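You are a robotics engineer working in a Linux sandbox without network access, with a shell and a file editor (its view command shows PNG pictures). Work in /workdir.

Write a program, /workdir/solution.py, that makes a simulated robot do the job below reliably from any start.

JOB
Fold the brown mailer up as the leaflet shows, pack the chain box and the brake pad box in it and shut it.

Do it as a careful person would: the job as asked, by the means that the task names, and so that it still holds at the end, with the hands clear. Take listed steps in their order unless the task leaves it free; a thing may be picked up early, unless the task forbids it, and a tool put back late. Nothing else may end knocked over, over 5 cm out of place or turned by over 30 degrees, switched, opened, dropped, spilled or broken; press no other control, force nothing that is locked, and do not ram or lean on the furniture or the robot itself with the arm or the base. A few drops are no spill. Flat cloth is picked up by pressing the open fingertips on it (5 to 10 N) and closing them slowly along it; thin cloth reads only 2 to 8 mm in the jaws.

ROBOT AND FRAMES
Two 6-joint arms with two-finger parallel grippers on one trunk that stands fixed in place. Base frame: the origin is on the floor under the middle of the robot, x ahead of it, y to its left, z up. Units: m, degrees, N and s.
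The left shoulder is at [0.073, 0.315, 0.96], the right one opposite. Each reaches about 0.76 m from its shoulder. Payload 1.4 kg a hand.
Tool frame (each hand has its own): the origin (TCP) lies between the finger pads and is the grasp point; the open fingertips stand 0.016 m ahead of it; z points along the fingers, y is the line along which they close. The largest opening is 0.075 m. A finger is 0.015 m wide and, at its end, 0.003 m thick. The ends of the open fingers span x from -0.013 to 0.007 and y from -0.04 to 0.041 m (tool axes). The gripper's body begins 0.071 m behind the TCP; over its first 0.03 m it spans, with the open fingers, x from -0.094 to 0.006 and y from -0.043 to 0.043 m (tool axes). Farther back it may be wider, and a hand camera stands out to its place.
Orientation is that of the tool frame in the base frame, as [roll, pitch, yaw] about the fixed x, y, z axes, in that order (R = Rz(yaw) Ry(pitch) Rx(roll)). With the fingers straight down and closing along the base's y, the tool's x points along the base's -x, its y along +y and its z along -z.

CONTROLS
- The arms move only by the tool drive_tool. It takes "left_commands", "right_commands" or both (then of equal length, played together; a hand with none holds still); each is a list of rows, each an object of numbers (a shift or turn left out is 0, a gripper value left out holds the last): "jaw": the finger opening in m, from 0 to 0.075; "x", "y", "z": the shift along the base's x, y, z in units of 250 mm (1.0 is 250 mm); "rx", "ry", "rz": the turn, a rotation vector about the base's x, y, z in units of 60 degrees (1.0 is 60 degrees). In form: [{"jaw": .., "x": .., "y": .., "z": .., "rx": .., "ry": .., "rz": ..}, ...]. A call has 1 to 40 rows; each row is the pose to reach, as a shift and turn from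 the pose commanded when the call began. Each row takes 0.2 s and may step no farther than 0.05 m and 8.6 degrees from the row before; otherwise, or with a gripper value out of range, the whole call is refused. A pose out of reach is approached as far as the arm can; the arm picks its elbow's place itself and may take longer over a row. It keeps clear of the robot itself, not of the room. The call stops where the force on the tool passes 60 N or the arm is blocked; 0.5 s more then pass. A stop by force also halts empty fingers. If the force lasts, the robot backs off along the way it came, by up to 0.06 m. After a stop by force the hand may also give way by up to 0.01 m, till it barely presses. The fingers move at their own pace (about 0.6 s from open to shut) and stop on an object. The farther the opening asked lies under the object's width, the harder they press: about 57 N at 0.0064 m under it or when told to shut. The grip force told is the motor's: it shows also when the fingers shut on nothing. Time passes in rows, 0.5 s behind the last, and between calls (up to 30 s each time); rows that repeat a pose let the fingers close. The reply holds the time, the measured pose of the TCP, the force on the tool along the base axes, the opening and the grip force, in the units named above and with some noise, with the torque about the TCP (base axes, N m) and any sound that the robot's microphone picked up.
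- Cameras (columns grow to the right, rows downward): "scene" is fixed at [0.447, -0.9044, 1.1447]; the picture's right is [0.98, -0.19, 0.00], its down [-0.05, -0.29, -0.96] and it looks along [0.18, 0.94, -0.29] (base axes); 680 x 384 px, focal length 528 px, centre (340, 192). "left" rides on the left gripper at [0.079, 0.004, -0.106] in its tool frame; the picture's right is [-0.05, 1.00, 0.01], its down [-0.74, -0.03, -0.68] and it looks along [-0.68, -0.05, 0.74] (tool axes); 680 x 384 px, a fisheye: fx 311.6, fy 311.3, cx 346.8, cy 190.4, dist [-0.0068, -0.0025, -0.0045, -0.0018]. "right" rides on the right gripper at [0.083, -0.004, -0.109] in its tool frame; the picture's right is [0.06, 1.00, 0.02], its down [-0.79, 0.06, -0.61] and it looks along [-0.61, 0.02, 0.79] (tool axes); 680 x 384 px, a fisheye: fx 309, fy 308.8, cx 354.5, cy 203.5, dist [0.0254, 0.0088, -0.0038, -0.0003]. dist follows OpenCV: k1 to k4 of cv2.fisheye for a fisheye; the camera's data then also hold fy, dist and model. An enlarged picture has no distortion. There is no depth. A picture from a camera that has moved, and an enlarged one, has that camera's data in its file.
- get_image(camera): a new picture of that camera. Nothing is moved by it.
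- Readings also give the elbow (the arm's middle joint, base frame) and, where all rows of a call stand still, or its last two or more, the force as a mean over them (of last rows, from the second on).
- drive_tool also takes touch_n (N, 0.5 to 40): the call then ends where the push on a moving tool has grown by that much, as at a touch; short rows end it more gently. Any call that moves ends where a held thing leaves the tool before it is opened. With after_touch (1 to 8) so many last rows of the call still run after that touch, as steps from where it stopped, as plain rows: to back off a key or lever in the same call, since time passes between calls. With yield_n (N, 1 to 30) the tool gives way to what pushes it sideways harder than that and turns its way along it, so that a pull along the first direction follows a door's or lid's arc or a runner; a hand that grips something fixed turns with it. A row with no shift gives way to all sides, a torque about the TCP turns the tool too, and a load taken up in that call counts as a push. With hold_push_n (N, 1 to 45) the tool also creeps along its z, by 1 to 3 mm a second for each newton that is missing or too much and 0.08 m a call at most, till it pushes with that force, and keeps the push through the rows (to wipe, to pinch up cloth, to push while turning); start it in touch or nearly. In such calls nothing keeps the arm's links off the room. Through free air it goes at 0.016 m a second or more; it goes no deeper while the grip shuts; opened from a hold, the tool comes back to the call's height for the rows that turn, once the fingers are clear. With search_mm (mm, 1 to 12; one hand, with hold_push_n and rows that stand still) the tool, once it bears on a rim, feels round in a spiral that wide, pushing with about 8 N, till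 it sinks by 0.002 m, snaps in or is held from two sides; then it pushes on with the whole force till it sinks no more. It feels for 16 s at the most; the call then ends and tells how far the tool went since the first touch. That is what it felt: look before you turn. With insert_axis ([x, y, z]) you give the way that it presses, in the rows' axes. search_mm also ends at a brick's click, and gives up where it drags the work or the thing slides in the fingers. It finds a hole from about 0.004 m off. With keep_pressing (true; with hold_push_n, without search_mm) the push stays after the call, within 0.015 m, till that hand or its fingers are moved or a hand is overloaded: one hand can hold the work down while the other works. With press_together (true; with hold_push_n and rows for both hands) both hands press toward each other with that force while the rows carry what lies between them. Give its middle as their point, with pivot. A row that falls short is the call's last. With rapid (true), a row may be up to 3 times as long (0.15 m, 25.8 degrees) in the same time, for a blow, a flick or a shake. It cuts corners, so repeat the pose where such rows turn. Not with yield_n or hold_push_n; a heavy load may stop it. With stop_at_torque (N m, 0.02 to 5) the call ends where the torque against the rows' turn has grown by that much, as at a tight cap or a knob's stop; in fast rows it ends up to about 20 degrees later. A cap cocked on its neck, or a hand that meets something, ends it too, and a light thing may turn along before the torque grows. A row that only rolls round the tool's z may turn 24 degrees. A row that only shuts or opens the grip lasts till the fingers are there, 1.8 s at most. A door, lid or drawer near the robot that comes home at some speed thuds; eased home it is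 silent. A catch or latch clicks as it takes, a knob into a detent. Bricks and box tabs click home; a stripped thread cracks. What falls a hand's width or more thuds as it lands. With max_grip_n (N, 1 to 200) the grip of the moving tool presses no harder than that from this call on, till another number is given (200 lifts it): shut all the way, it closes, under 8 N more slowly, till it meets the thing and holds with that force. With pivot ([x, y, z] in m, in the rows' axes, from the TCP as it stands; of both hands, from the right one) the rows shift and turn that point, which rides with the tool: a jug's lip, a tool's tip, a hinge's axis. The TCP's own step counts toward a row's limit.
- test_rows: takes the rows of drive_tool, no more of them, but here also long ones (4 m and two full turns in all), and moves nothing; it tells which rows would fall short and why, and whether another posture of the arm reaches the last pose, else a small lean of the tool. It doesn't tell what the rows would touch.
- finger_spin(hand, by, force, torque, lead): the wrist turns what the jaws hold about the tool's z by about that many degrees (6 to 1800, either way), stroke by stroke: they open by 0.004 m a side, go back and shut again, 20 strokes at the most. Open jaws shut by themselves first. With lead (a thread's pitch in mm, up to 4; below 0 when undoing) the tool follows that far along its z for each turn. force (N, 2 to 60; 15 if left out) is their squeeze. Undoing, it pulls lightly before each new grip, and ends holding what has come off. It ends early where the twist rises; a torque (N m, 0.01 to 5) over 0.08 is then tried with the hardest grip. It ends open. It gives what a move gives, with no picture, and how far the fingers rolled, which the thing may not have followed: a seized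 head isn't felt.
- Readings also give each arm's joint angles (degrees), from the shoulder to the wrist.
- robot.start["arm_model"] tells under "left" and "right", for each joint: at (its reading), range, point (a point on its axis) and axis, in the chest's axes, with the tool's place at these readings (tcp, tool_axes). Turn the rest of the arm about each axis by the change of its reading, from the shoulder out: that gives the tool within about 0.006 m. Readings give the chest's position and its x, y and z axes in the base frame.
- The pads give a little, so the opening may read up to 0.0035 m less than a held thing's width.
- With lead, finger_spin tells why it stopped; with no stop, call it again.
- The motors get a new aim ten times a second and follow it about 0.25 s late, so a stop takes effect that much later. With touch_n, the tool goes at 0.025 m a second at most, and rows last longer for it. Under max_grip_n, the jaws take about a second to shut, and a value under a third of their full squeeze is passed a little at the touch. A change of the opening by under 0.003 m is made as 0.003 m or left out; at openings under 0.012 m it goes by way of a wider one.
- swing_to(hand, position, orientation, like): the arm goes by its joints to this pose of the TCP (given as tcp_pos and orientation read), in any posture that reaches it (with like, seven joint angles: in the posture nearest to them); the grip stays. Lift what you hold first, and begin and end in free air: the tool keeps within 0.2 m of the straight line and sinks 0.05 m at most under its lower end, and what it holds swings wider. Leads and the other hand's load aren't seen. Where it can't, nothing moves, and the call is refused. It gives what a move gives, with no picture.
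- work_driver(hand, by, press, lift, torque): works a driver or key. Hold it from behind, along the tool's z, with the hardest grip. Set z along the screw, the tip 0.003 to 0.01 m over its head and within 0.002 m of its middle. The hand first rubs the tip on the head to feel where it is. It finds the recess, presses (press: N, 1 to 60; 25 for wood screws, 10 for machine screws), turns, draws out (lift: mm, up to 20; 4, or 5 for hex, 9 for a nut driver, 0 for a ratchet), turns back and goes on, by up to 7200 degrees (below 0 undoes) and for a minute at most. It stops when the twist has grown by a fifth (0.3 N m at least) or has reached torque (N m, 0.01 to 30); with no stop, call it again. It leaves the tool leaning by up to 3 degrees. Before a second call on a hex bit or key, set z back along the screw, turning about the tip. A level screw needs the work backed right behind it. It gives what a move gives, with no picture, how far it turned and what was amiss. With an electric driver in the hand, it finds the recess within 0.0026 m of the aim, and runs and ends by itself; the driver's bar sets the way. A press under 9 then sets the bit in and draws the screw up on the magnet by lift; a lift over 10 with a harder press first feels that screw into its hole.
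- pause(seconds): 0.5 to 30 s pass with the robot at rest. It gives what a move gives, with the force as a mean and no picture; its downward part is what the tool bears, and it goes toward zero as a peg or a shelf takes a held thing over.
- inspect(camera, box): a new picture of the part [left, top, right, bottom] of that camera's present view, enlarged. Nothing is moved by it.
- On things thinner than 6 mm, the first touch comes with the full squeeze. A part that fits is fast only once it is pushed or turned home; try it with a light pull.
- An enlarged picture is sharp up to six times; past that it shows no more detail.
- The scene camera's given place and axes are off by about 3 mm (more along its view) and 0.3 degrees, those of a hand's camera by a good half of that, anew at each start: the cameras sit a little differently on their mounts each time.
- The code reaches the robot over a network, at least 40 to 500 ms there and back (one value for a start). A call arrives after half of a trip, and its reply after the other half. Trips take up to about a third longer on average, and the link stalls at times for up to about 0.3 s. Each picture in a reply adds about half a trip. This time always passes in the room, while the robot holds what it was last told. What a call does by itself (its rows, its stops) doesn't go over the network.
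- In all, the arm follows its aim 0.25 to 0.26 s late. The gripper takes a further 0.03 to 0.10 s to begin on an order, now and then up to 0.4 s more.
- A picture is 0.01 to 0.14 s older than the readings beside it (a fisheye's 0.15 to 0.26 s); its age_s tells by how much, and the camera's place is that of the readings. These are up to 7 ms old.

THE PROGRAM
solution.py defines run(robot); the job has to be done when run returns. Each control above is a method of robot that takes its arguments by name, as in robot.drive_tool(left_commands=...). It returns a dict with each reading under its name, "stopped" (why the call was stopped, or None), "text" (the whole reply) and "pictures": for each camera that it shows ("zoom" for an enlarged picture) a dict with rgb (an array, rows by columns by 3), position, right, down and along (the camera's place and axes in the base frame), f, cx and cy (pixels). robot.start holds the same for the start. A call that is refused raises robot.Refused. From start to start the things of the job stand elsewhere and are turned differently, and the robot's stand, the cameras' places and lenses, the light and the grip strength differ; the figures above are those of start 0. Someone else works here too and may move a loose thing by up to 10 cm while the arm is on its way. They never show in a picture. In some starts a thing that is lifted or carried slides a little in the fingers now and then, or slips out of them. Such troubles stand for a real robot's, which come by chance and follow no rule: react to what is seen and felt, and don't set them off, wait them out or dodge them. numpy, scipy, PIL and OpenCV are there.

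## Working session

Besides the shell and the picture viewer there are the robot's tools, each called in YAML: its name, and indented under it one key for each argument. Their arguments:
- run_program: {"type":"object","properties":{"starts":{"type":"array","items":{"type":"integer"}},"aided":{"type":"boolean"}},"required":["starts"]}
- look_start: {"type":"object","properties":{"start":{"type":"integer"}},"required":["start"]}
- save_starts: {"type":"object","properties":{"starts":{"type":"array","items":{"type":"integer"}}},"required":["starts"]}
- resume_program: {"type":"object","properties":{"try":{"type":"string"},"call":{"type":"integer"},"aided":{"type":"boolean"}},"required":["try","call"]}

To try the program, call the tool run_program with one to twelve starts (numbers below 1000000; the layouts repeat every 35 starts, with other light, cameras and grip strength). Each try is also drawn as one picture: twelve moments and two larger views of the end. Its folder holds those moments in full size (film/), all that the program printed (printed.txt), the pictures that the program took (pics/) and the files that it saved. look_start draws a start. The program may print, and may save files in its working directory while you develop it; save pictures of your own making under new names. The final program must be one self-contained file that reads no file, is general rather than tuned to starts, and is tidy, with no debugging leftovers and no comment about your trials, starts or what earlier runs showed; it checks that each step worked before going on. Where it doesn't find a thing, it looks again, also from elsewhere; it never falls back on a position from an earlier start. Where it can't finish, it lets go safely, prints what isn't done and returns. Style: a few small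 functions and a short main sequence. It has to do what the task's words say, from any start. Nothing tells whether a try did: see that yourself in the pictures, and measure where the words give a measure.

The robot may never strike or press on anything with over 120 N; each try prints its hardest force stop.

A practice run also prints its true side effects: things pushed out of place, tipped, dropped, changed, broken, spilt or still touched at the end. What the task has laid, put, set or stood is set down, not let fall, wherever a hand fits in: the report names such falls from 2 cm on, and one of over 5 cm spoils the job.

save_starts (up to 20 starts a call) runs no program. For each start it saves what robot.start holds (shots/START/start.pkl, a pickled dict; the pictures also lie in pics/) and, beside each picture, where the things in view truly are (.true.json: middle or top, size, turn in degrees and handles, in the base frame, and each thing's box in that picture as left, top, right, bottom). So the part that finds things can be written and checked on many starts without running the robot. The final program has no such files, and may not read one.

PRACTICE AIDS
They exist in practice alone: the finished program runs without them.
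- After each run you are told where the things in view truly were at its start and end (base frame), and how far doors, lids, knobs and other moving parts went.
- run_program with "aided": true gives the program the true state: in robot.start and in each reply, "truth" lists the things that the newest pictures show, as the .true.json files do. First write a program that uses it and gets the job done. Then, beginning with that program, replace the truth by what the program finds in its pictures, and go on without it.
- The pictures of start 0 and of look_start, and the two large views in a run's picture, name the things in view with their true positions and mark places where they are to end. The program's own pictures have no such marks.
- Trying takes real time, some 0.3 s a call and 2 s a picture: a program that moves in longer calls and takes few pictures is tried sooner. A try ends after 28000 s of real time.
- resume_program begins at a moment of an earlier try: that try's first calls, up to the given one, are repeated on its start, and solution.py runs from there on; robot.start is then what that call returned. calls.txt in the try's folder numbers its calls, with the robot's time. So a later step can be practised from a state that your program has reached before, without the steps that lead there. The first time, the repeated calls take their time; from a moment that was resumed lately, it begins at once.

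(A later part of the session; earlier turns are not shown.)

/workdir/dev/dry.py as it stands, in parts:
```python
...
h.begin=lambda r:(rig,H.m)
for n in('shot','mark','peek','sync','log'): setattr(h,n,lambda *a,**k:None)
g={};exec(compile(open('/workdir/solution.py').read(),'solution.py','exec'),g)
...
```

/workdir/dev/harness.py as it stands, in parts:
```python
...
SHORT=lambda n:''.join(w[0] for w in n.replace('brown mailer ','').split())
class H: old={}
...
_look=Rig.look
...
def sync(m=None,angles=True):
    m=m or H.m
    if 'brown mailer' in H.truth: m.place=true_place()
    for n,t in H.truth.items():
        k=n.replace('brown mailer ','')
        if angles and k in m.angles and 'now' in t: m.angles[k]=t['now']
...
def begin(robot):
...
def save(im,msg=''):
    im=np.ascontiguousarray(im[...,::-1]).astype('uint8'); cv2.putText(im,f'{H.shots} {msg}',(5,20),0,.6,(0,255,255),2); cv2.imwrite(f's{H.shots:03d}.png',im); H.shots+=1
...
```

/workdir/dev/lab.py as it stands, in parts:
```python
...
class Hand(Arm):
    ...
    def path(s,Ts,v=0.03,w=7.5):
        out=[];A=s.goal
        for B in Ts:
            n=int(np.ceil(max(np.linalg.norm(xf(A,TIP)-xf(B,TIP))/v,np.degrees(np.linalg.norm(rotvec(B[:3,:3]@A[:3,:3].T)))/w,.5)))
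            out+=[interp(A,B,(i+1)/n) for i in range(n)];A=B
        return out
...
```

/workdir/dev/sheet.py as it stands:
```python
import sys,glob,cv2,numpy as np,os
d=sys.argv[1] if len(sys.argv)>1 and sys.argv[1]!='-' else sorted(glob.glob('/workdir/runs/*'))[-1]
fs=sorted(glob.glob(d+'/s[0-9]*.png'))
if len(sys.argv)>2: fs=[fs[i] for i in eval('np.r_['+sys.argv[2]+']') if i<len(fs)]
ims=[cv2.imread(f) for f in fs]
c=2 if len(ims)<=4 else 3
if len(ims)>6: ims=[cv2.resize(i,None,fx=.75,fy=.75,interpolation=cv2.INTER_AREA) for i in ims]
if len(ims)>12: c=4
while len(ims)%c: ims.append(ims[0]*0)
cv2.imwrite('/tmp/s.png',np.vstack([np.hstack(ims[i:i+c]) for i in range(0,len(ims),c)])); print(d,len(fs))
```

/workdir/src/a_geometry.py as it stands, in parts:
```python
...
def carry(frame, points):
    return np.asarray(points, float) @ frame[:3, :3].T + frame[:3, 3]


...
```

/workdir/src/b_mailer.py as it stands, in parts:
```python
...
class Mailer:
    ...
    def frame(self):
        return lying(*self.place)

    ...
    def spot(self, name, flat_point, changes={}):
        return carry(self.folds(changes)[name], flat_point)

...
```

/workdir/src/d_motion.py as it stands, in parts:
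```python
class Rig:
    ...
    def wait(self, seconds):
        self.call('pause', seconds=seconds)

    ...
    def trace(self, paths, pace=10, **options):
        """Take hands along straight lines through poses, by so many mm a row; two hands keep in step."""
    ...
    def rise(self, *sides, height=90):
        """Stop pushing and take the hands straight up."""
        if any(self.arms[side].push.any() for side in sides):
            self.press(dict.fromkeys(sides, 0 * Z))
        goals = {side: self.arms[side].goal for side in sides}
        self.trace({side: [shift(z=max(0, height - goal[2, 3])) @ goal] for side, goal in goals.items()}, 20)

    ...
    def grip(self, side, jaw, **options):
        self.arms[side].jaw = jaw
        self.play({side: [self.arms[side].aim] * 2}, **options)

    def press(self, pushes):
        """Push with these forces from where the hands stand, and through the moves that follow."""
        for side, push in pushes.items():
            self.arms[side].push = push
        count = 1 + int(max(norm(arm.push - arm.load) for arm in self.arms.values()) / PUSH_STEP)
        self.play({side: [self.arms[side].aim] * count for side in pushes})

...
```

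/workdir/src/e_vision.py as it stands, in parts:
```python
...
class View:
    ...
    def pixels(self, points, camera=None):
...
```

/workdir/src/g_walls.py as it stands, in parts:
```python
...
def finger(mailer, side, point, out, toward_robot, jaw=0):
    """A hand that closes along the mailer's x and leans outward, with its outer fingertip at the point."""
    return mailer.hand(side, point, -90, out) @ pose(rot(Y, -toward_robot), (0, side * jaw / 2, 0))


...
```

View /tmp/s.png

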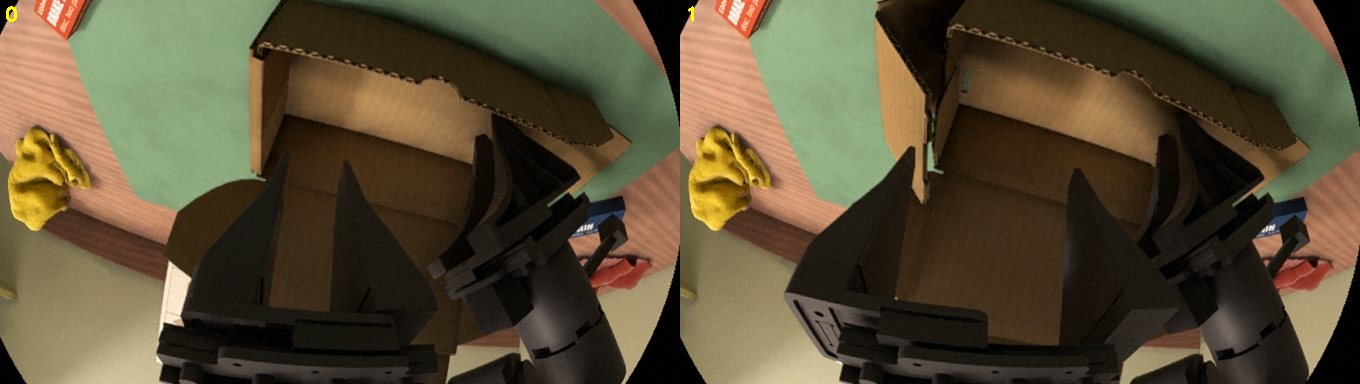

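```bash
cd /workdir; cat >> dev/harness.py <<'EOF'
def zoom(side,P,half=40,msg=''):
    v=_look(H.rig,side);W=carry(H.m.frame,P);u=v.pixels(W);w=310*half/norm(W-v.camera[:3,3])
    save(H.rig.robot.inspect(camera=v.arm.name,box=[u[0]-w*1.7,u[1]-w,u[0]+w*1.7,u[1]+w])['pictures']['zoom']['rgb'],msg)
def ang(*names): return [next((t['now'] for n,t in H.truth.items() if SHORT(n)==k and 'now' in t),np.nan) for k in names]
EOF
sed -i "s/for n in('shot','mark'/for n in('zoom','shot','mark'/" dev/dry.py
cat > solution.py <<'EOF'
import sys;sys.path.insert(0,'/workdir/dev')
from harness import *
def tab(msg):
    a=ang('row','rwt','riw');p=H.m.spot(INNER[1],(226.3,0,1.5),dict(zip((OUTER[1],RIM[1],INNER[1]),np.nan_to_num(a))))
    print(H.n,msg,a,f'tab {p[0]:.2f} {p[2]:.2f} w{H.rig.arms[1].opening:.1f}')
def run(robot):
    rig,m=begin(robot);L,R=rig.arms[LEFT],rig.arms[RIGHT];rig.talk=0
    S=lambda:sync(angles=False)
    S();tab('s');zoom(LEFT,(86,25,8),25);
    at=lambda z,x=90:finger(m,RIGHT,(x,-10,z),0,22)
    rig.trace({RIGHT:[at(10,89)]},4);tab('deep')
    for f in (3,6,10,20):
        rig.grip(RIGHT,0,max_grip_n=f);rig.wait(1);tab(f)
    zoom(LEFT,(86,25,8),25)
    rig.grip(RIGHT,0,max_grip_n=3);rig.wait(2);tab('weak')
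    rig.grip(RIGHT,24);tab('open')
    for x in (96,98,100,102,105,108):
        rig.trace({RIGHT:[at(10,x)]},4);tab(x)
    zoom(LEFT,(86,25,8),25)
    rig.trace({RIGHT:[at(10,90)]},4);tab('back')
EOF
python dev/dry.py 051/238 | tail -2
```

```text
257 back [nan, nan, nan] tab 226.30 1.50 w24.0
calls 257
```

resume_program:
  try: "051_start1"
  call: 238
  aided: true

```text
start 1: the program ran to its end; ended at 506 s after 28 calls; force stops 0; side effects: wm box is still touched; wm box right inner is still touched; picture: runs/053_start1/film.png
truly, at the start (base frame, m): brown mailer middle [0.404, -0.023, 0.743], turned -88.0 degrees; chain box middle [0.486, 0.253, 0.751], turned 136.0 degrees; brown mailer inside top [0.408, -0.022, 0.744], turned -88.0 degrees; brake pad box middle [0.362, -0.309, 0.75], turned 136.0 degrees; brown mailer left front ear middle [0.315, 0.088, 0.743], turned to -0.0 degrees (shut 90.0, open 0.0); brown mailer right front ear middle [0.324, -0.14, 0.743], turned to -0.0 degrees (shut 90.0, open 0.0); brown mailer right wall top middle [0.41, -0.182, 0.743], turned to 0.0 degrees (shut 90.0, open 0.0); brown mailer right inner wall middle [0.411, -0.217, 0.743], turned to 0.0 degrees (shut 90.0, open 0.0); brown mailer left outer wall middle [0.399, 0.102, 0.743], turned to -0.0 degrees (shut 90.0, open 0.0); brown mailer right outer wall middle [0.409, -0.147, 0.743], turned to -0.0 degrees (shut 90.0, open 0.0); brown mailer left wall top middle [0.398, 0.137, 0.743], turned to 0.0 degrees (shut 90.0, open 0.0); brown mailer front wall middle [0.319, -0.026, 0.743], turned to 0.0 degrees (shut 90.0, open 0.0); brown mailer left inner wall middle [0.396, 0.171, 0.743], turned to 0.0 degrees (shut 90.0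, open 0.0); brown mailer left back ear middle [0.483, 0.094, 0.743], turned to 0.0 degrees (shut 90.0, open 0.0); brown mailer right back ear middle [0.492, -0.133, 0.743], turned to 0.0 degrees (shut 90.0, open 0.0); brown mailer back wall middle [0.489, -0.019, 0.743], turned to -0.0 degrees (shut 90.0, open 0.0)
truly, at the end (base frame, m): brown mailer middle [0.407, -0.024, 0.743], turned -89.0 degrees; chain box middle [0.486, 0.253, 0.751], turned 136.0 degrees; brown mailer inside top [0.411, -0.024, 0.744], turned -89.0 degrees; brake pad box middle [0.362, -0.309, 0.75], turned 136.0 degrees; brown mailer right outer wall middle [0.408, -0.118, 0.775], turned to 89.2 degrees (shut 90.0, open 0.0); brown mailer right inner wall middle [0.408, -0.106, 0.778], turned to 99.8 degrees (shut 90.0, open 0.0); brown mailer right front ear middle [0.376, -0.114, 0.775], turned to 89.4 degrees (shut 90.0, open 0.0); brown mailer right wall top middle [0.408, -0.115, 0.807], turned to 69.8 degrees (shut 90.0, open 0.0); brown mailer left outer wall middle [0.405, 0.101, 0.743], turned to 0.1 degrees (shut 90.0, open 0.0); brown mailer left back ear middle [0.463, 0.091, 0.773], turned to -1.1 degrees (shut 90.0, open 0.0); brown mailer left front ear middle [0.345, 0.089, 0.772], turned to -10.7 degrees (shut 90.0, open 0.0); brown mailer left wall top middle [0.405, 0.136, 0.743], turned to -0.2 degrees (shut 90.0, open 0.0); brown mailer front wall middle [0.351, -0.025, 0.774], turned to 85.6 degrees (shut 90.0, open 0.0); brown mailer back wall middle [0.465, -0.023, 0.774], turned to 83.2 degrees (shut 90.0, open 0.0); brown mailer left inner wall middle [0.404, 0.17, 0.743], turned to 0.2 degrees (shut 90.0, open 0.0); brown mailer right lid wing middle [0.471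, -0.127, 0.858], turned to 13.3 degrees (shut 90.0, open 0.0)
truly, parts that move: brown mailer left front ear turns from 90 (shut) to 0 (open) degrees: -0 at the start, -10.7 to -0 on the way, -10.7 at the end; brown mailer right front ear turns from 90 (shut) to 0 (open) degrees: -0 at the start, -0 to 89.5 on the way, 89.4 at the end; brown mailer right wall top turns from 90 (shut) to 0 (open) degrees: 0 at the start, 0 to 70 on the way, 69.8 at the end; brown mailer right inner wall turns from 90 (shut) to 0 (open) degrees: 0 at the start, 0 to 110.1 on the way, 99.8 at the end; brown mailer left outer wall turns from 90 (shut) to 0 (open) degrees: -0 at the start, -0 to 0.1 on the way, 0.1 at the end; brown mailer right outer wall turns from 90 (shut) to 0 (open) degrees: -0 at the start, -0 to 90 on the way, 89.2 at the end; brown mailer left wall top turns from 90 (shut) to 0 (open) degrees: 0 at the start, -0.2 to 0 on the way, -0.2 at the end; brown mailer front wall turns from 90 (shut) to 0 (open) degrees: 0 at the start, 0 to 85.6 on the way, 85.6 at the end
resume mismatch 0.0
238 s [89.8, 69.4, 109.3] tab 85.42 3.87 w24.6
242 deep [89.8, 69.4, 109.3] tab 85.42 3.87 w24.6
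244 3 [90.0, 70.0, 110.1] tab 86.93 3.76 w8.6
246 6 [90.0, 70.0, 110.1] tab 86.93 3.76 w8.6
248 10 [90.0, 70.0, 110.1] tab 86.93 3.76 w8.6
250 20 [90.0, 70.0, 110.1] tab 86.93 3.76 w8.6
255 weak [90.0, 70.0, 110.1] tab 86.93 3.76 w8.6
256 open [89.8, 69.4, 109.3] tab 85.42 3.87 w23.4
257 96 [89.9, 69.4, 109.3] tab 85.41 3.86 w23.8
258 98 [89.9, 69.4, 109.3] tab 85.41 3.86 w23.8
259 100 [89.9, 69.4, 109.3] tab 85.41 3.86 w23.8
260 102 [89.9, 69.4, 109.3] tab 85.41 3.86 w23.8
261 105 [89.9, 69.4, 109.3] tab 85.41 3.86 w23.8
262 108 [89.9, 69.3, 109.5] tab 85.53 3.87 w23.8
266 back [89.2, 69.8, 99.8] tab 75.48 5.07 w23.8
```

```bash
cd /workdir; python dev/sheet.py - 0:2
```

```text
/workdir/runs/053_start1 2
```

View /tmp/s.png

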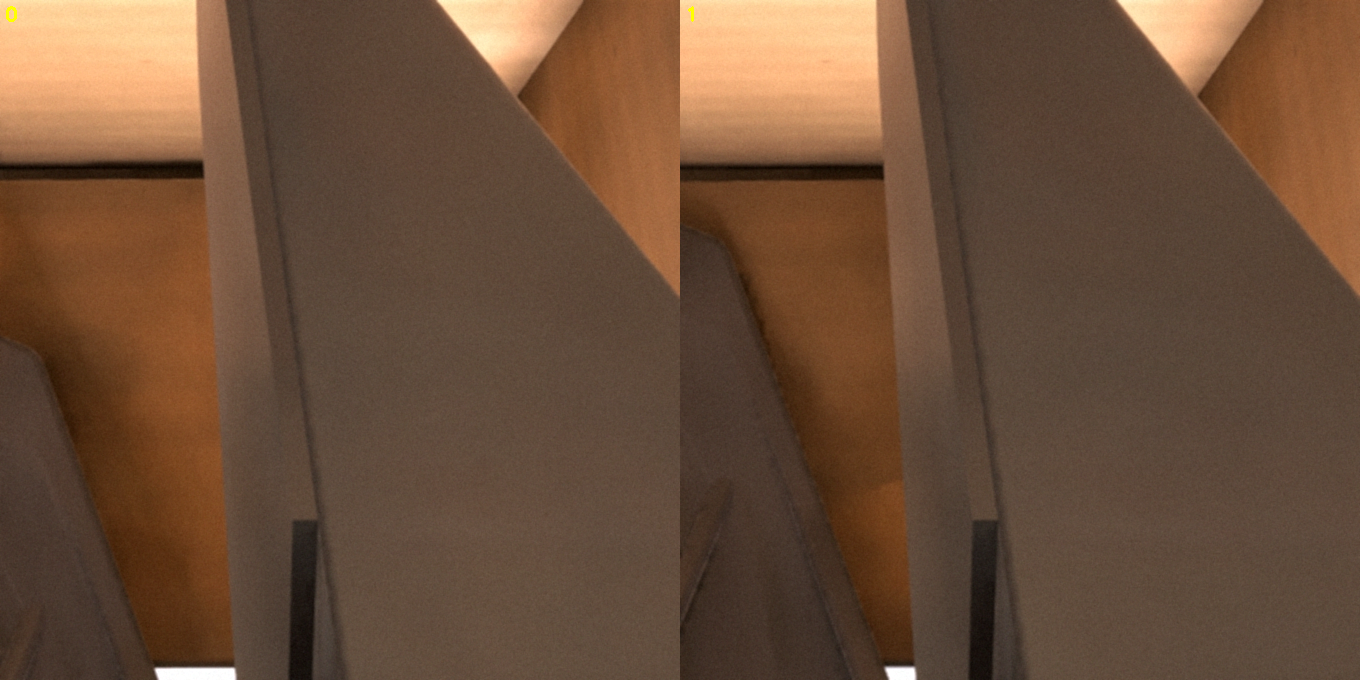

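```bash
cd /workdir; cat >> dev/harness.py <<'EOF'
def tab(msg,s='r'):
    a=ang(s+'ow',s+'wt',s+'iw');p=H.m.spot(INNER[1],(226.3,0,1.5),dict(zip((OUTER[1],RIM[1],INNER[1]),np.nan_to_num(a))))
    print(H.n,msg,a,ang('fw','bw'),f'tab {p[0]:.2f} {p[2]:.2f}')
EOF
sed -i "s/for n in('zoom'/for n in('tab','zoom'/" dev/dry.py
cat > solution.py <<'EOF'
import sys;sys.path.insert(0,'/workdir/dev')
from harness import *
def run(robot):
    rig,m=begin(robot);L,R=rig.arms[LEFT],rig.arms[RIGHT];rig.talk=0
    S=lambda:sync(angles=False)
    S();rig.rise(RIGHT,height=80);tab('risen');zoom(LEFT,(86,-28,8),16);
    at=lambda z:finger(m,RIGHT,(89+(z-68)*.27,-8,z),15,22)
    R.jaw=0;rig.trace({RIGHT:[at(80)]},4,max_grip_n=200);tab('over')
    rig.trace({RIGHT:[at(71)]},3);tab('touch')
    for f in (5,10,20,30):
        rig.press({RIGHT:f*at(0)[:3,2]});tab(f)
    zoom(LEFT,(86,-28,8),16)
    rig.rise(RIGHT,height=100);tab('off')
EOF
python dev/dry.py 051/238 | tail -2
```

```text
calls 247
```

resume_program:
  try: "051_start1"
  call: 238
  aided: true

```text
start 1: the program ran to its end; ended at 492 s after 15 calls; force stops 0; side effects: wm box is still touched; picture: runs/054_start1/film.png
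truly, at the start (base frame, m): brown mailer middle [0.404, -0.023, 0.743], turned -88.0 degrees; chain box middle [0.486, 0.253, 0.751], turned 136.0 degrees; brown mailer inside top [0.408, -0.022, 0.744], turned -88.0 degrees; brake pad box middle [0.362, -0.309, 0.75], turned 136.0 degrees; brown mailer left front ear middle [0.315, 0.088, 0.743], turned to -0.0 degrees (shut 90.0, open 0.0); brown mailer right front ear middle [0.324, -0.14, 0.743], turned to -0.0 degrees (shut 90.0, open 0.0); brown mailer right wall top middle [0.41, -0.182, 0.743], turned to 0.0 degrees (shut 90.0, open 0.0); brown mailer right inner wall middle [0.411, -0.217, 0.743], turned to 0.0 degrees (shut 90.0, open 0.0); brown mailer left outer wall middle [0.399, 0.102, 0.743], turned to -0.0 degrees (shut 90.0, open 0.0); brown mailer right outer wall middle [0.409, -0.147, 0.743], turned to -0.0 degrees (shut 90.0, open 0.0); brown mailer left wall top middle [0.398, 0.137, 0.743], turned to 0.0 degrees (shut 90.0, open 0.0); brown mailer front wall middle [0.319, -0.026, 0.743], turned to 0.0 degrees (shut 90.0, open 0.0); brown mailer left inner wall middle [0.396, 0.171, 0.743], turned to 0.0 degrees (shut 90.0, open 0.0); brown mailer left back ear middle [0.483, 0.094, 0.743], turned to 0.0 degrees (shut 90.0, open 0.0); brown mailer right back ear middle [0.492, -0.133, 0.743], turned to 0.0 degrees (shut 90.0, open 0.0); brown mailer back wall middle [0.489, -0.019, 0.743], turned to -0.0 degrees (shut 90.0, open 0.0)
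truly, at the end (base frame, m): brown mailer middle [0.407, -0.024, 0.743], turned -89.0 degrees; chain box middle [0.486, 0.253, 0.751], turned 136.0 degrees; brown mailer inside top [0.411, -0.024, 0.744], turned -89.0 degrees; brake pad box middle [0.362, -0.309, 0.75], turned 136.0 degrees; brown mailer left outer wall middle [0.405, 0.101, 0.743], turned to 0.1 degrees (shut 90.0, open 0.0); brown mailer right inner wall middle [0.409, -0.124, 0.806], turned to 64.2 degrees (shut 90.0, open 0.0); brown mailer left back ear middle [0.463, 0.091, 0.773], turned to -1.1 degrees (shut 90.0, open 0.0); brown mailer left front ear middle [0.345, 0.089, 0.772], turned to -10.7 degrees (shut 90.0, open 0.0); brown mailer right wall top middle [0.409, -0.155, 0.796], turned to 50.3 degrees (shut 90.0, open 0.0); brown mailer right lid wing middle [0.47, -0.127, 0.858], turned to 13.8 degrees (shut 90.0, open 0.0); brown mailer left wall top middle [0.405, 0.136, 0.743], turned to -0.2 degrees (shut 90.0, open 0.0); brown mailer right front ear middle [0.376, -0.116, 0.775], turned to 86.6 degrees (shut 90.0, open 0.0); brown mailer right outer wall middle [0.409, -0.137, 0.768], turned to 51.8 degrees (shut 90.0, open 0.0); brown mailer front wall middle [0.351, -0.025, 0.774], turned to 85.6 degrees (shut 90.0, open 0.0); brown mailer back wall middle [0.465, -0.023, 0.774], turned to 83.7 degrees (shut 90.0, open 0.0); brown mailer left inner wall middle [0.404, 0.17, 0.743], turned to 0.2 degrees (shut 90.0, open 0.0)
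truly, parts that move: brown mailer left front ear turns from 90 (shut) to 0 (open) degrees: -0 at the start, -10.7 to -0 on the way, -10.7 at the end; brown mailer right front ear turns from 90 (shut) to 0 (open) degrees: -0 at the start, -0 to 90.1 on the way, 86.6 at the end; brown mailer right wall top turns from 90 (shut) to 0 (open) degrees: 0 at the start, 0 to 69.4 on the way, 50.3 at the end; brown mailer right inner wall turns from 90 (shut) to 0 (open) degrees: 0 at the start, 0 to 109.9 on the way, 64.2 at the end; brown mailer left outer wall turns from 90 (shut) to 0 (open) degrees: -0 at the start, -0 to 0.1 on the way, 0.1 at the end; brown mailer right outer wall turns from 90 (shut) to 0 (open) degrees: -0 at the start, -0 to 90.4 on the way, 51.8 at the end; brown mailer left wall top turns from 90 (shut) to 0 (open) degrees: 0 at the start, -0.2 to 0 on the way, -0.2 at the end; brown mailer front wall turns from 90 (shut) to 0 (open) degrees: 0 at the start, 0 to 85.6 on the way, 85.6 at the end
resume mismatch 0.0
239 risen [89.8, 69.4, 109.3] [85.6, 84.2] tab 85.42 3.87
243 over [89.8, 69.4, 109.3] [85.6, 84.2] tab 85.42 3.87
244 touch [89.8, 69.4, 109.3] [85.6, 84.2] tab 85.42 3.87
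245 5 [89.8, 69.4, 109.2] [85.6, 84.2] tab 85.31 3.87
246 10 [89.8, 69.4, 109.2] [85.6, 84.2] tab 85.31 3.87
247 20 [90.3, 68.8, 109.8] [85.6, 84.2] tab 85.31 3.87
248 30 [90.4, 68.7, 109.9] [85.6, 84.2] tab 85.31 3.87
253 off [51.8, 50.3, 64.2] [85.6, 83.7] tab 69.51 72.70
```

```bash
cd /workdir; dev/tr; python dev/sheet.py - 0:2; python -c "
import cv2;i=cv2.imread('/tmp/s.png');cv2.imwrite('/tmp/s.png',cv2.resize(i,None,fx=.6,fy=.6))"
```

```text
#239 R[90 -11 79] e[0 -1 -1] w25 | 
#243 R[92 -9 79] e[0 -1 -1] w0 | 
#244 R[89 -8 72] e[0 0 1] w0 | 
#245 R[91 -7 69] e[1 1 -2] p[-1 2 -4] w0 | 
#246 R[92 -4 69] e[2 4 -2] p[-2 4 -9] w0 | 
#247 R[93 -1 66] e[3 7 -5] p[-5 7 -18] w0 | 
#248 R[93 -2 65] e[3 6 -6] p[-7 11 -27] w0 | rwt=69
#252 R[91 -5 71] e[2 3 0] w0 | rwt=53 riw=65 row=86
#253 R[90 -7 98] e[1 1 -2] w0 | rwt=50 rfe=87 row=52
/workdir/runs/054_start1 2
```

View /tmp/s.png

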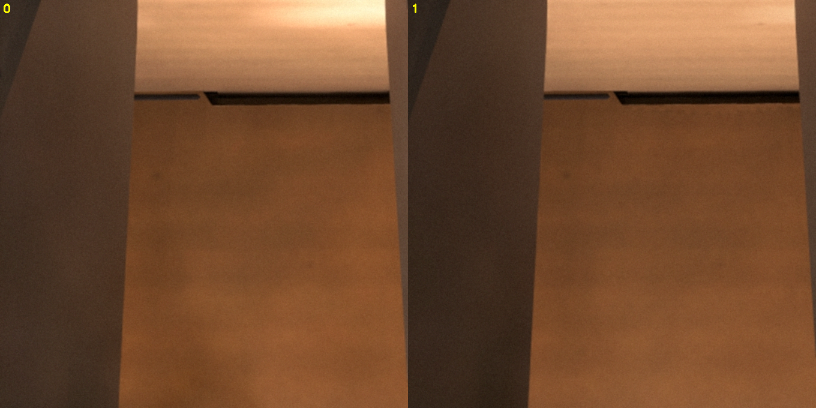

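```bash
cd /workdir; cat > solution.py <<'EOF'
import sys;sys.path.insert(0,'/workdir/dev')
from harness import *
def run(robot):
    rig,m=begin(robot);L,R=rig.arms[LEFT],rig.arms[RIGHT];rig.talk=0
    S=lambda:sync(angles=False)
    S();R.jaw=24
    rig.trace({RIGHT:[finger(m,RIGHT,(83,-15,11),0,25,-24)]},4,max_grip_n=200);tab('deep')
    for f in (3,4,5,6,7,8,10,12,15,10,7,5,3,0):
        rig.press({RIGHT:f*m.frame[:3,0]});rig.wait(.5);tab(f)
    rig.trace({RIGHT:[finger(m,RIGHT,(89,-15,11),0,25)]},4);tab('mid')
    rig.rise(RIGHT,height=100);tab('off')
    zoom(LEFT,(86,-28,8),16)
EOF
python dev/dry.py 051/238 | tail -2
```

```text
calls 269
```

resume_program:
  try: "051_start1"
  call: 238
  aided: true

```text
start 1: the program ran to its end; ended at 511 s after 34 calls; force stops 0; side effects: wm box is still touched; picture: runs/055_start1/film.png
truly, at the start (base frame, m): brown mailer middle [0.404, -0.023, 0.743], turned -88.0 degrees; chain box middle [0.486, 0.253, 0.751], turned 136.0 degrees; brown mailer inside top [0.408, -0.022, 0.744], turned -88.0 degrees; brake pad box middle [0.362, -0.309, 0.75], turned 136.0 degrees; brown mailer left front ear middle [0.315, 0.088, 0.743], turned to -0.0 degrees (shut 90.0, open 0.0); brown mailer right front ear middle [0.324, -0.14, 0.743], turned to -0.0 degrees (shut 90.0, open 0.0); brown mailer right wall top middle [0.41, -0.182, 0.743], turned to 0.0 degrees (shut 90.0, open 0.0); brown mailer right inner wall middle [0.411, -0.217, 0.743], turned to 0.0 degrees (shut 90.0, open 0.0); brown mailer left outer wall middle [0.399, 0.102, 0.743], turned to -0.0 degrees (shut 90.0, open 0.0); brown mailer right outer wall middle [0.409, -0.147, 0.743], turned to -0.0 degrees (shut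 90.0, open 0.0); brown mailer left wall top middle [0.398, 0.137, 0.743], turned to 0.0 degrees (shut 90.0, open 0.0); brown mailer front wall middle [0.319, -0.026, 0.743], turned to 0.0 degrees (shut 90.0, open 0.0); brown mailer left inner wall middle [0.396, 0.171, 0.743], turned to 0.0 degrees (shut 90.0, open 0.0); brown mailer left back ear middle [0.483, 0.094, 0.743], turned to 0.0 degrees (shut 90.0, open 0.0); brown mailer right back ear middle [0.492, -0.133, 0.743], turned to 0.0 degrees (shut 90.0, open 0.0); brown mailer back wall middle [0.489, -0.019, 0.743], turned to -0.0 degrees (shut 90.0, open 0.0)
truly, at the end (base frame, m): brown mailer middle [0.406, -0.036, 0.743], turned -89.0 degrees; chain box middle [0.486, 0.253, 0.751], turned 136.0 degrees; brown mailer inside top [0.41, -0.036, 0.744], turned -89.0 degrees; brake pad box middle [0.362, -0.309, 0.75], turned 136.0 degrees; brown mailer left outer wall middle [0.403, 0.089, 0.743], turned to 0.4 degrees (shut 90.0, open 0.0); brown mailer right wall top middle [0.408, -0.126, 0.807], turned to 78.4 degrees (shut 90.0, open 0.0); brown mailer left back ear middle [0.461, 0.079, 0.773], turned to -1.1 degrees (shut 90.0, open 0.0); brown mailer left front ear middle [0.343, 0.076, 0.772], turned to -10.7 degrees (shut 90.0, open 0.0); brown mailer left wall top middle [0.403, 0.124, 0.743], turned to -0.2 degrees (shut 90.0, open 0.0); brown mailer right lid wing middle [0.468, -0.139, 0.858], turned to 13.8 degrees (shut 90.0, open 0.0); brown mailer right inner wall middle [0.408, -0.122, 0.776], turned to 100.8 degrees (shut 90.0, open 0.0); brown mailer right front ear middle [0.375, -0.127, 0.775], turned to 89.4 degrees (shut 90.0, open 0.0); brown mailer right outer wall middle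 [0.408, -0.129, 0.775], turned to 89.6 degrees (shut 90.0, open 0.0); brown mailer left inner wall middle [0.402, 0.158, 0.743], turned to 0.1 degrees (shut 90.0, open 0.0); brown mailer front wall middle [0.349, -0.037, 0.774], turned to 85.6 degrees (shut 90.0, open 0.0); brown mailer back wall middle [0.463, -0.035, 0.774], turned to 84.1 degrees (shut 90.0, open 0.0)
truly, parts that move: brown mailer left front ear turns from 90 (shut) to 0 (open) degrees: -0 at the start, -10.7 to -0 on the way, -10.7 at the end; brown mailer right front ear turns from 90 (shut) to 0 (open) degrees: -0 at the start, -0 to 89.5 on the way, 89.4 at the end; brown mailer right wall top turns from 90 (shut) to 0 (open) degrees: 0 at the start, 0 to 79.2 on the way, 78.4 at the end; brown mailer right inner wall turns from 90 (shut) to 0 (open) degrees: 0 at the start, 0 to 109.8 on the way, 100.8 at the end; brown mailer left outer wall turns from 90 (shut) to 0 (open) degrees: -0 at the start, -0 to 0.4 on the way, 0.4 at the end; brown mailer right outer wall turns from 90 (shut) to 0 (open) degrees: -0 at the start, -0 to 89.9 on the way, 89.6 at the end; brown mailer left wall top turns from 90 (shut) to 0 (open) degrees: 0 at the start, -0.2 to 0 on the way, -0.2 at the end; brown mailer front wall turns from 90 (shut) to 0 (open) degrees: 0 at the start, 0 to 85.6 on the way, 85.6 at the end
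resume mismatch 0.0
239 deep [89.8, 69.4, 109.3] [85.6, 84.2] tab 85.42 3.87
241 3 [89.9, 69.4, 109.3] [85.6, 84.2] tab 85.41 3.86
243 4 [89.9, 69.4, 109.4] [85.6, 84.2] tab 85.52 3.86
245 5 [89.9, 70.6, 109.4] [85.6, 84.2] tab 86.80 3.70
247 6 [89.9, 70.7, 109.4] [85.6, 84.2] tab 86.90 3.69
249 7 [89.9, 70.7, 109.4] [85.6, 84.2] tab 86.90 3.69
251 8 [89.8, 72.7, 107.5] [85.6, 84.2] tab 86.94 3.47
253 10 [89.8, 72.8, 107.3] [85.6, 84.2] tab 86.83 3.46
255 12 [89.8, 74.5, 105.7] [85.6, 84.2] tab 86.88 3.27
257 15 [89.7, 79.0, 101.4] [85.6, 84.1] tab 86.97 2.75
259 10 [89.7, 79.1, 101.2] [85.6, 84.1] tab 86.86 2.74
261 7 [89.7, 79.2, 101.1] [85.6, 84.1] tab 86.86 2.73
263 5 [89.7, 79.1, 101.2] [85.6, 84.1] tab 86.86 2.74
265 3 [89.6, 78.7, 100.5] [85.6, 84.1] tab 85.66 2.81
267 0 [89.6, 78.7, 100.5] [85.6, 84.1] tab 85.66 2.81
268 mid [89.6, 78.7, 100.5] [85.6, 84.1] tab 85.66 2.81
269 off [89.6, 78.4, 100.8] [85.6, 84.1] tab 85.67 2.85
```

```bash
cd /workdir
cat > solution.py <<'EOF'
import sys;sys.path.insert(0,'/workdir/dev')
from harness import *
def run(robot):
    rig,m=begin(robot);L,R=rig.arms[LEFT],rig.arms[RIGHT];rig.talk=0
    S=lambda:sync(angles=False)
    S();R.jaw=30
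    at=lambda z,x=84:finger(m,RIGHT,(x,-12,z),-8,25,-30)
    for f in (7,10):
        rig.trace({RIGHT:[at(50,80)]},10,max_grip_n=200)
        rig.press({RIGHT:f*m.frame[:3,0]});tab(f)
        for z in (38,25,11):
            rig.trace({RIGHT:[at(z)]},3);tab(z)
        rig.press({RIGHT:0*Z});rig.trace({RIGHT:[at(11,80)]});tab('free')
    rig.rise(RIGHT,height=80);S()
    at=lambda z:finger(m,RIGHT,(87+(z-68)*.17,-8,z),10,22)
    R.jaw=0;rig.trace({RIGHT:[at(80)]},4)
    rig.trace({RIGHT:[at(69)]},3);tab('touch')
    for f in (5,10,20):
        rig.press({RIGHT:f*at(0)[:3,2]});tab(f)
    rig.rise(RIGHT,height=100);tab('off')
EOF
python dev/dry.py 051/238 | tail -2
```

```text
calls 260
```

resume_program:
  try: "051_start1"
  call: 238
  aided: true

```text
start 1: the program ran to its end; ended at 506 s after 22 calls; force stops 0; side effects: wm box is still touched; wm box flap is still touched; picture: runs/056_start1/film.png
truly, at the start (base frame, m): brown mailer middle [0.404, -0.023, 0.743], turned -88.0 degrees; chain box middle [0.486, 0.253, 0.751], turned 136.0 degrees; brown mailer inside top [0.408, -0.022, 0.744], turned -88.0 degrees; brake pad box middle [0.362, -0.309, 0.75], turned 136.0 degrees; brown mailer left front ear middle [0.315, 0.088, 0.743], turned to -0.0 degrees (shut 90.0, open 0.0); brown mailer right front ear middle [0.324, -0.14, 0.743], turned to -0.0 degrees (shut 90.0, open 0.0); brown mailer right wall top middle [0.41, -0.182, 0.743], turned to 0.0 degrees (shut 90.0, open 0.0); brown mailer right inner wall middle [0.411, -0.217, 0.743], turned to 0.0 degrees (shut 90.0, open 0.0); brown mailer left outer wall middle [0.399, 0.102, 0.743], turned to -0.0 degrees (shut 90.0, open 0.0); brown mailer right outer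 wall middle [0.409, -0.147, 0.743], turned to -0.0 degrees (shut 90.0, open 0.0); brown mailer left wall top middle [0.398, 0.137, 0.743], turned to 0.0 degrees (shut 90.0, open 0.0); brown mailer front wall middle [0.319, -0.026, 0.743], turned to 0.0 degrees (shut 90.0, open 0.0); brown mailer left inner wall middle [0.396, 0.171, 0.743], turned to 0.0 degrees (shut 90.0, open 0.0); brown mailer left back ear middle [0.483, 0.094, 0.743], turned to 0.0 degrees (shut 90.0, open 0.0); brown mailer right back ear middle [0.492, -0.133, 0.743], turned to 0.0 degrees (shut 90.0, open 0.0); brown mailer back wall middle [0.489, -0.019, 0.743], turned to -0.0 degrees (shut 90.0, open 0.0)
truly, at the end (base frame, m): brown mailer middle [0.407, -0.024, 0.743], turned -89.0 degrees; chain box middle [0.486, 0.253, 0.751], turned 136.0 degrees; brown mailer inside top [0.411, -0.024, 0.744], turned -89.0 degrees; brake pad box middle [0.362, -0.309, 0.75], turned 136.0 degrees; brown mailer left outer wall middle [0.405, 0.101, 0.743], turned to 0.1 degrees (shut 90.0, open 0.0); brown mailer right wall top middle [0.409, -0.114, 0.806], turned to 81.1 degrees (shut 90.0, open 0.0); brown mailer left back ear middle [0.462, 0.091, 0.773], turned to -1.1 degrees (shut 90.0, open 0.0); brown mailer left front ear middle [0.346, 0.088, 0.773], turned to -10.7 degrees (shut 90.0, open 0.0); brown mailer right lid wing middle [0.467, -0.128, 0.859], turned to 13.8 degrees (shut 90.0, open 0.0); brown mailer left wall top middle [0.405, 0.136, 0.743], turned to -0.2 degrees (shut 90.0, open 0.0); brown mailer right inner wall middle [0.409, -0.11, 0.776], turned to 98.2 degrees (shut 90.0, open 0.0); brown mailer right outer wall middle [0.409, -0.118, 0.775], turned to 89.6 degrees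 (shut 90.0, open 0.0); brown mailer right front ear middle [0.377, -0.115, 0.774], turned to 89.5 degrees (shut 90.0, open 0.0); brown mailer front wall middle [0.352, -0.025, 0.774], turned to 88.0 degrees (shut 90.0, open 0.0); brown mailer back wall middle [0.463, -0.023, 0.774], turned to 86.1 degrees (shut 90.0, open 0.0); brown mailer left inner wall middle [0.404, 0.17, 0.743], turned to 0.2 degrees (shut 90.0, open 0.0)
truly, parts that move: brown mailer left front ear turns from 90 (shut) to 0 (open) degrees: -0 at the start, -10.7 to -0 on the way, -10.7 at the end; brown mailer right front ear turns from 90 (shut) to 0 (open) degrees: -0 at the start, -0 to 90 on the way, 89.5 at the end; brown mailer right wall top turns from 90 (shut) to 0 (open) degrees: 0 at the start, 0 to 82 on the way, 81.1 at the end; brown mailer right inner wall turns from 90 (shut) to 0 (open) degrees: 0 at the start, 0 to 109.6 on the way, 98.2 at the end; brown mailer left outer wall turns from 90 (shut) to 0 (open) degrees: -0 at the start, -0 to 0.1 on the way, 0.1 at the end; brown mailer right outer wall turns from 90 (shut) to 0 (open) degrees: -0 at the start, -0 to 90.4 on the way, 89.6 at the end; brown mailer left wall top turns from 90 (shut) to 0 (open) degrees: 0 at the start, -0.2 to 0 on the way, -0.2 at the end; brown mailer front wall turns from 90 (shut) to 0 (open) degrees: 0 at the start, 0 to 88 on the way, 88 at the end
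resume mismatch 0.0
240 7 [89.8, 69.4, 109.3] [85.6, 84.2] tab 85.42 3.87
241 38 [89.8, 69.4, 109.3] [85.6, 84.2] tab 85.42 3.87
242 25 [89.9, 69.4, 109.3] [85.6, 84.2] tab 85.41 3.86
243 11 [89.9, 69.3, 109.5] [85.6, 84.2] tab 85.53 3.87
245 free [89.9, 69.3, 109.6] [85.6, 84.2] tab 85.64 3.86
247 10 [89.9, 69.3, 109.6] [85.6, 84.2] tab 85.64 3.86
  >>#248 heard: click, click
248 38 [89.6, 81.9, 98.5] [85.6, 84.2] tab 86.92 2.42
249 25 [89.6, 82.0, 98.4] [86.0, 85.4] tab 86.91 2.41
250 11 [89.6, 82.0, 98.3] [86.5, 85.8] tab 86.80 2.41
252 free [89.6, 81.1, 98.2] [87.5, 86.0] tab 85.72 2.53
255 touch [89.6, 81.1, 98.2] [87.7, 86.1] tab 85.72 2.53
256 5 [89.6, 81.1, 98.2] [87.8, 86.1] tab 85.72 2.53
257 10 [89.6, 81.1, 98.2] [87.8, 86.1] tab 85.72 2.53
258 20 [90.4, 81.1, 98.2] [87.9, 86.1] tab 85.71 2.42
260 off [89.6, 81.1, 98.2] [88.0, 86.1] tab 85.72 2.53
```

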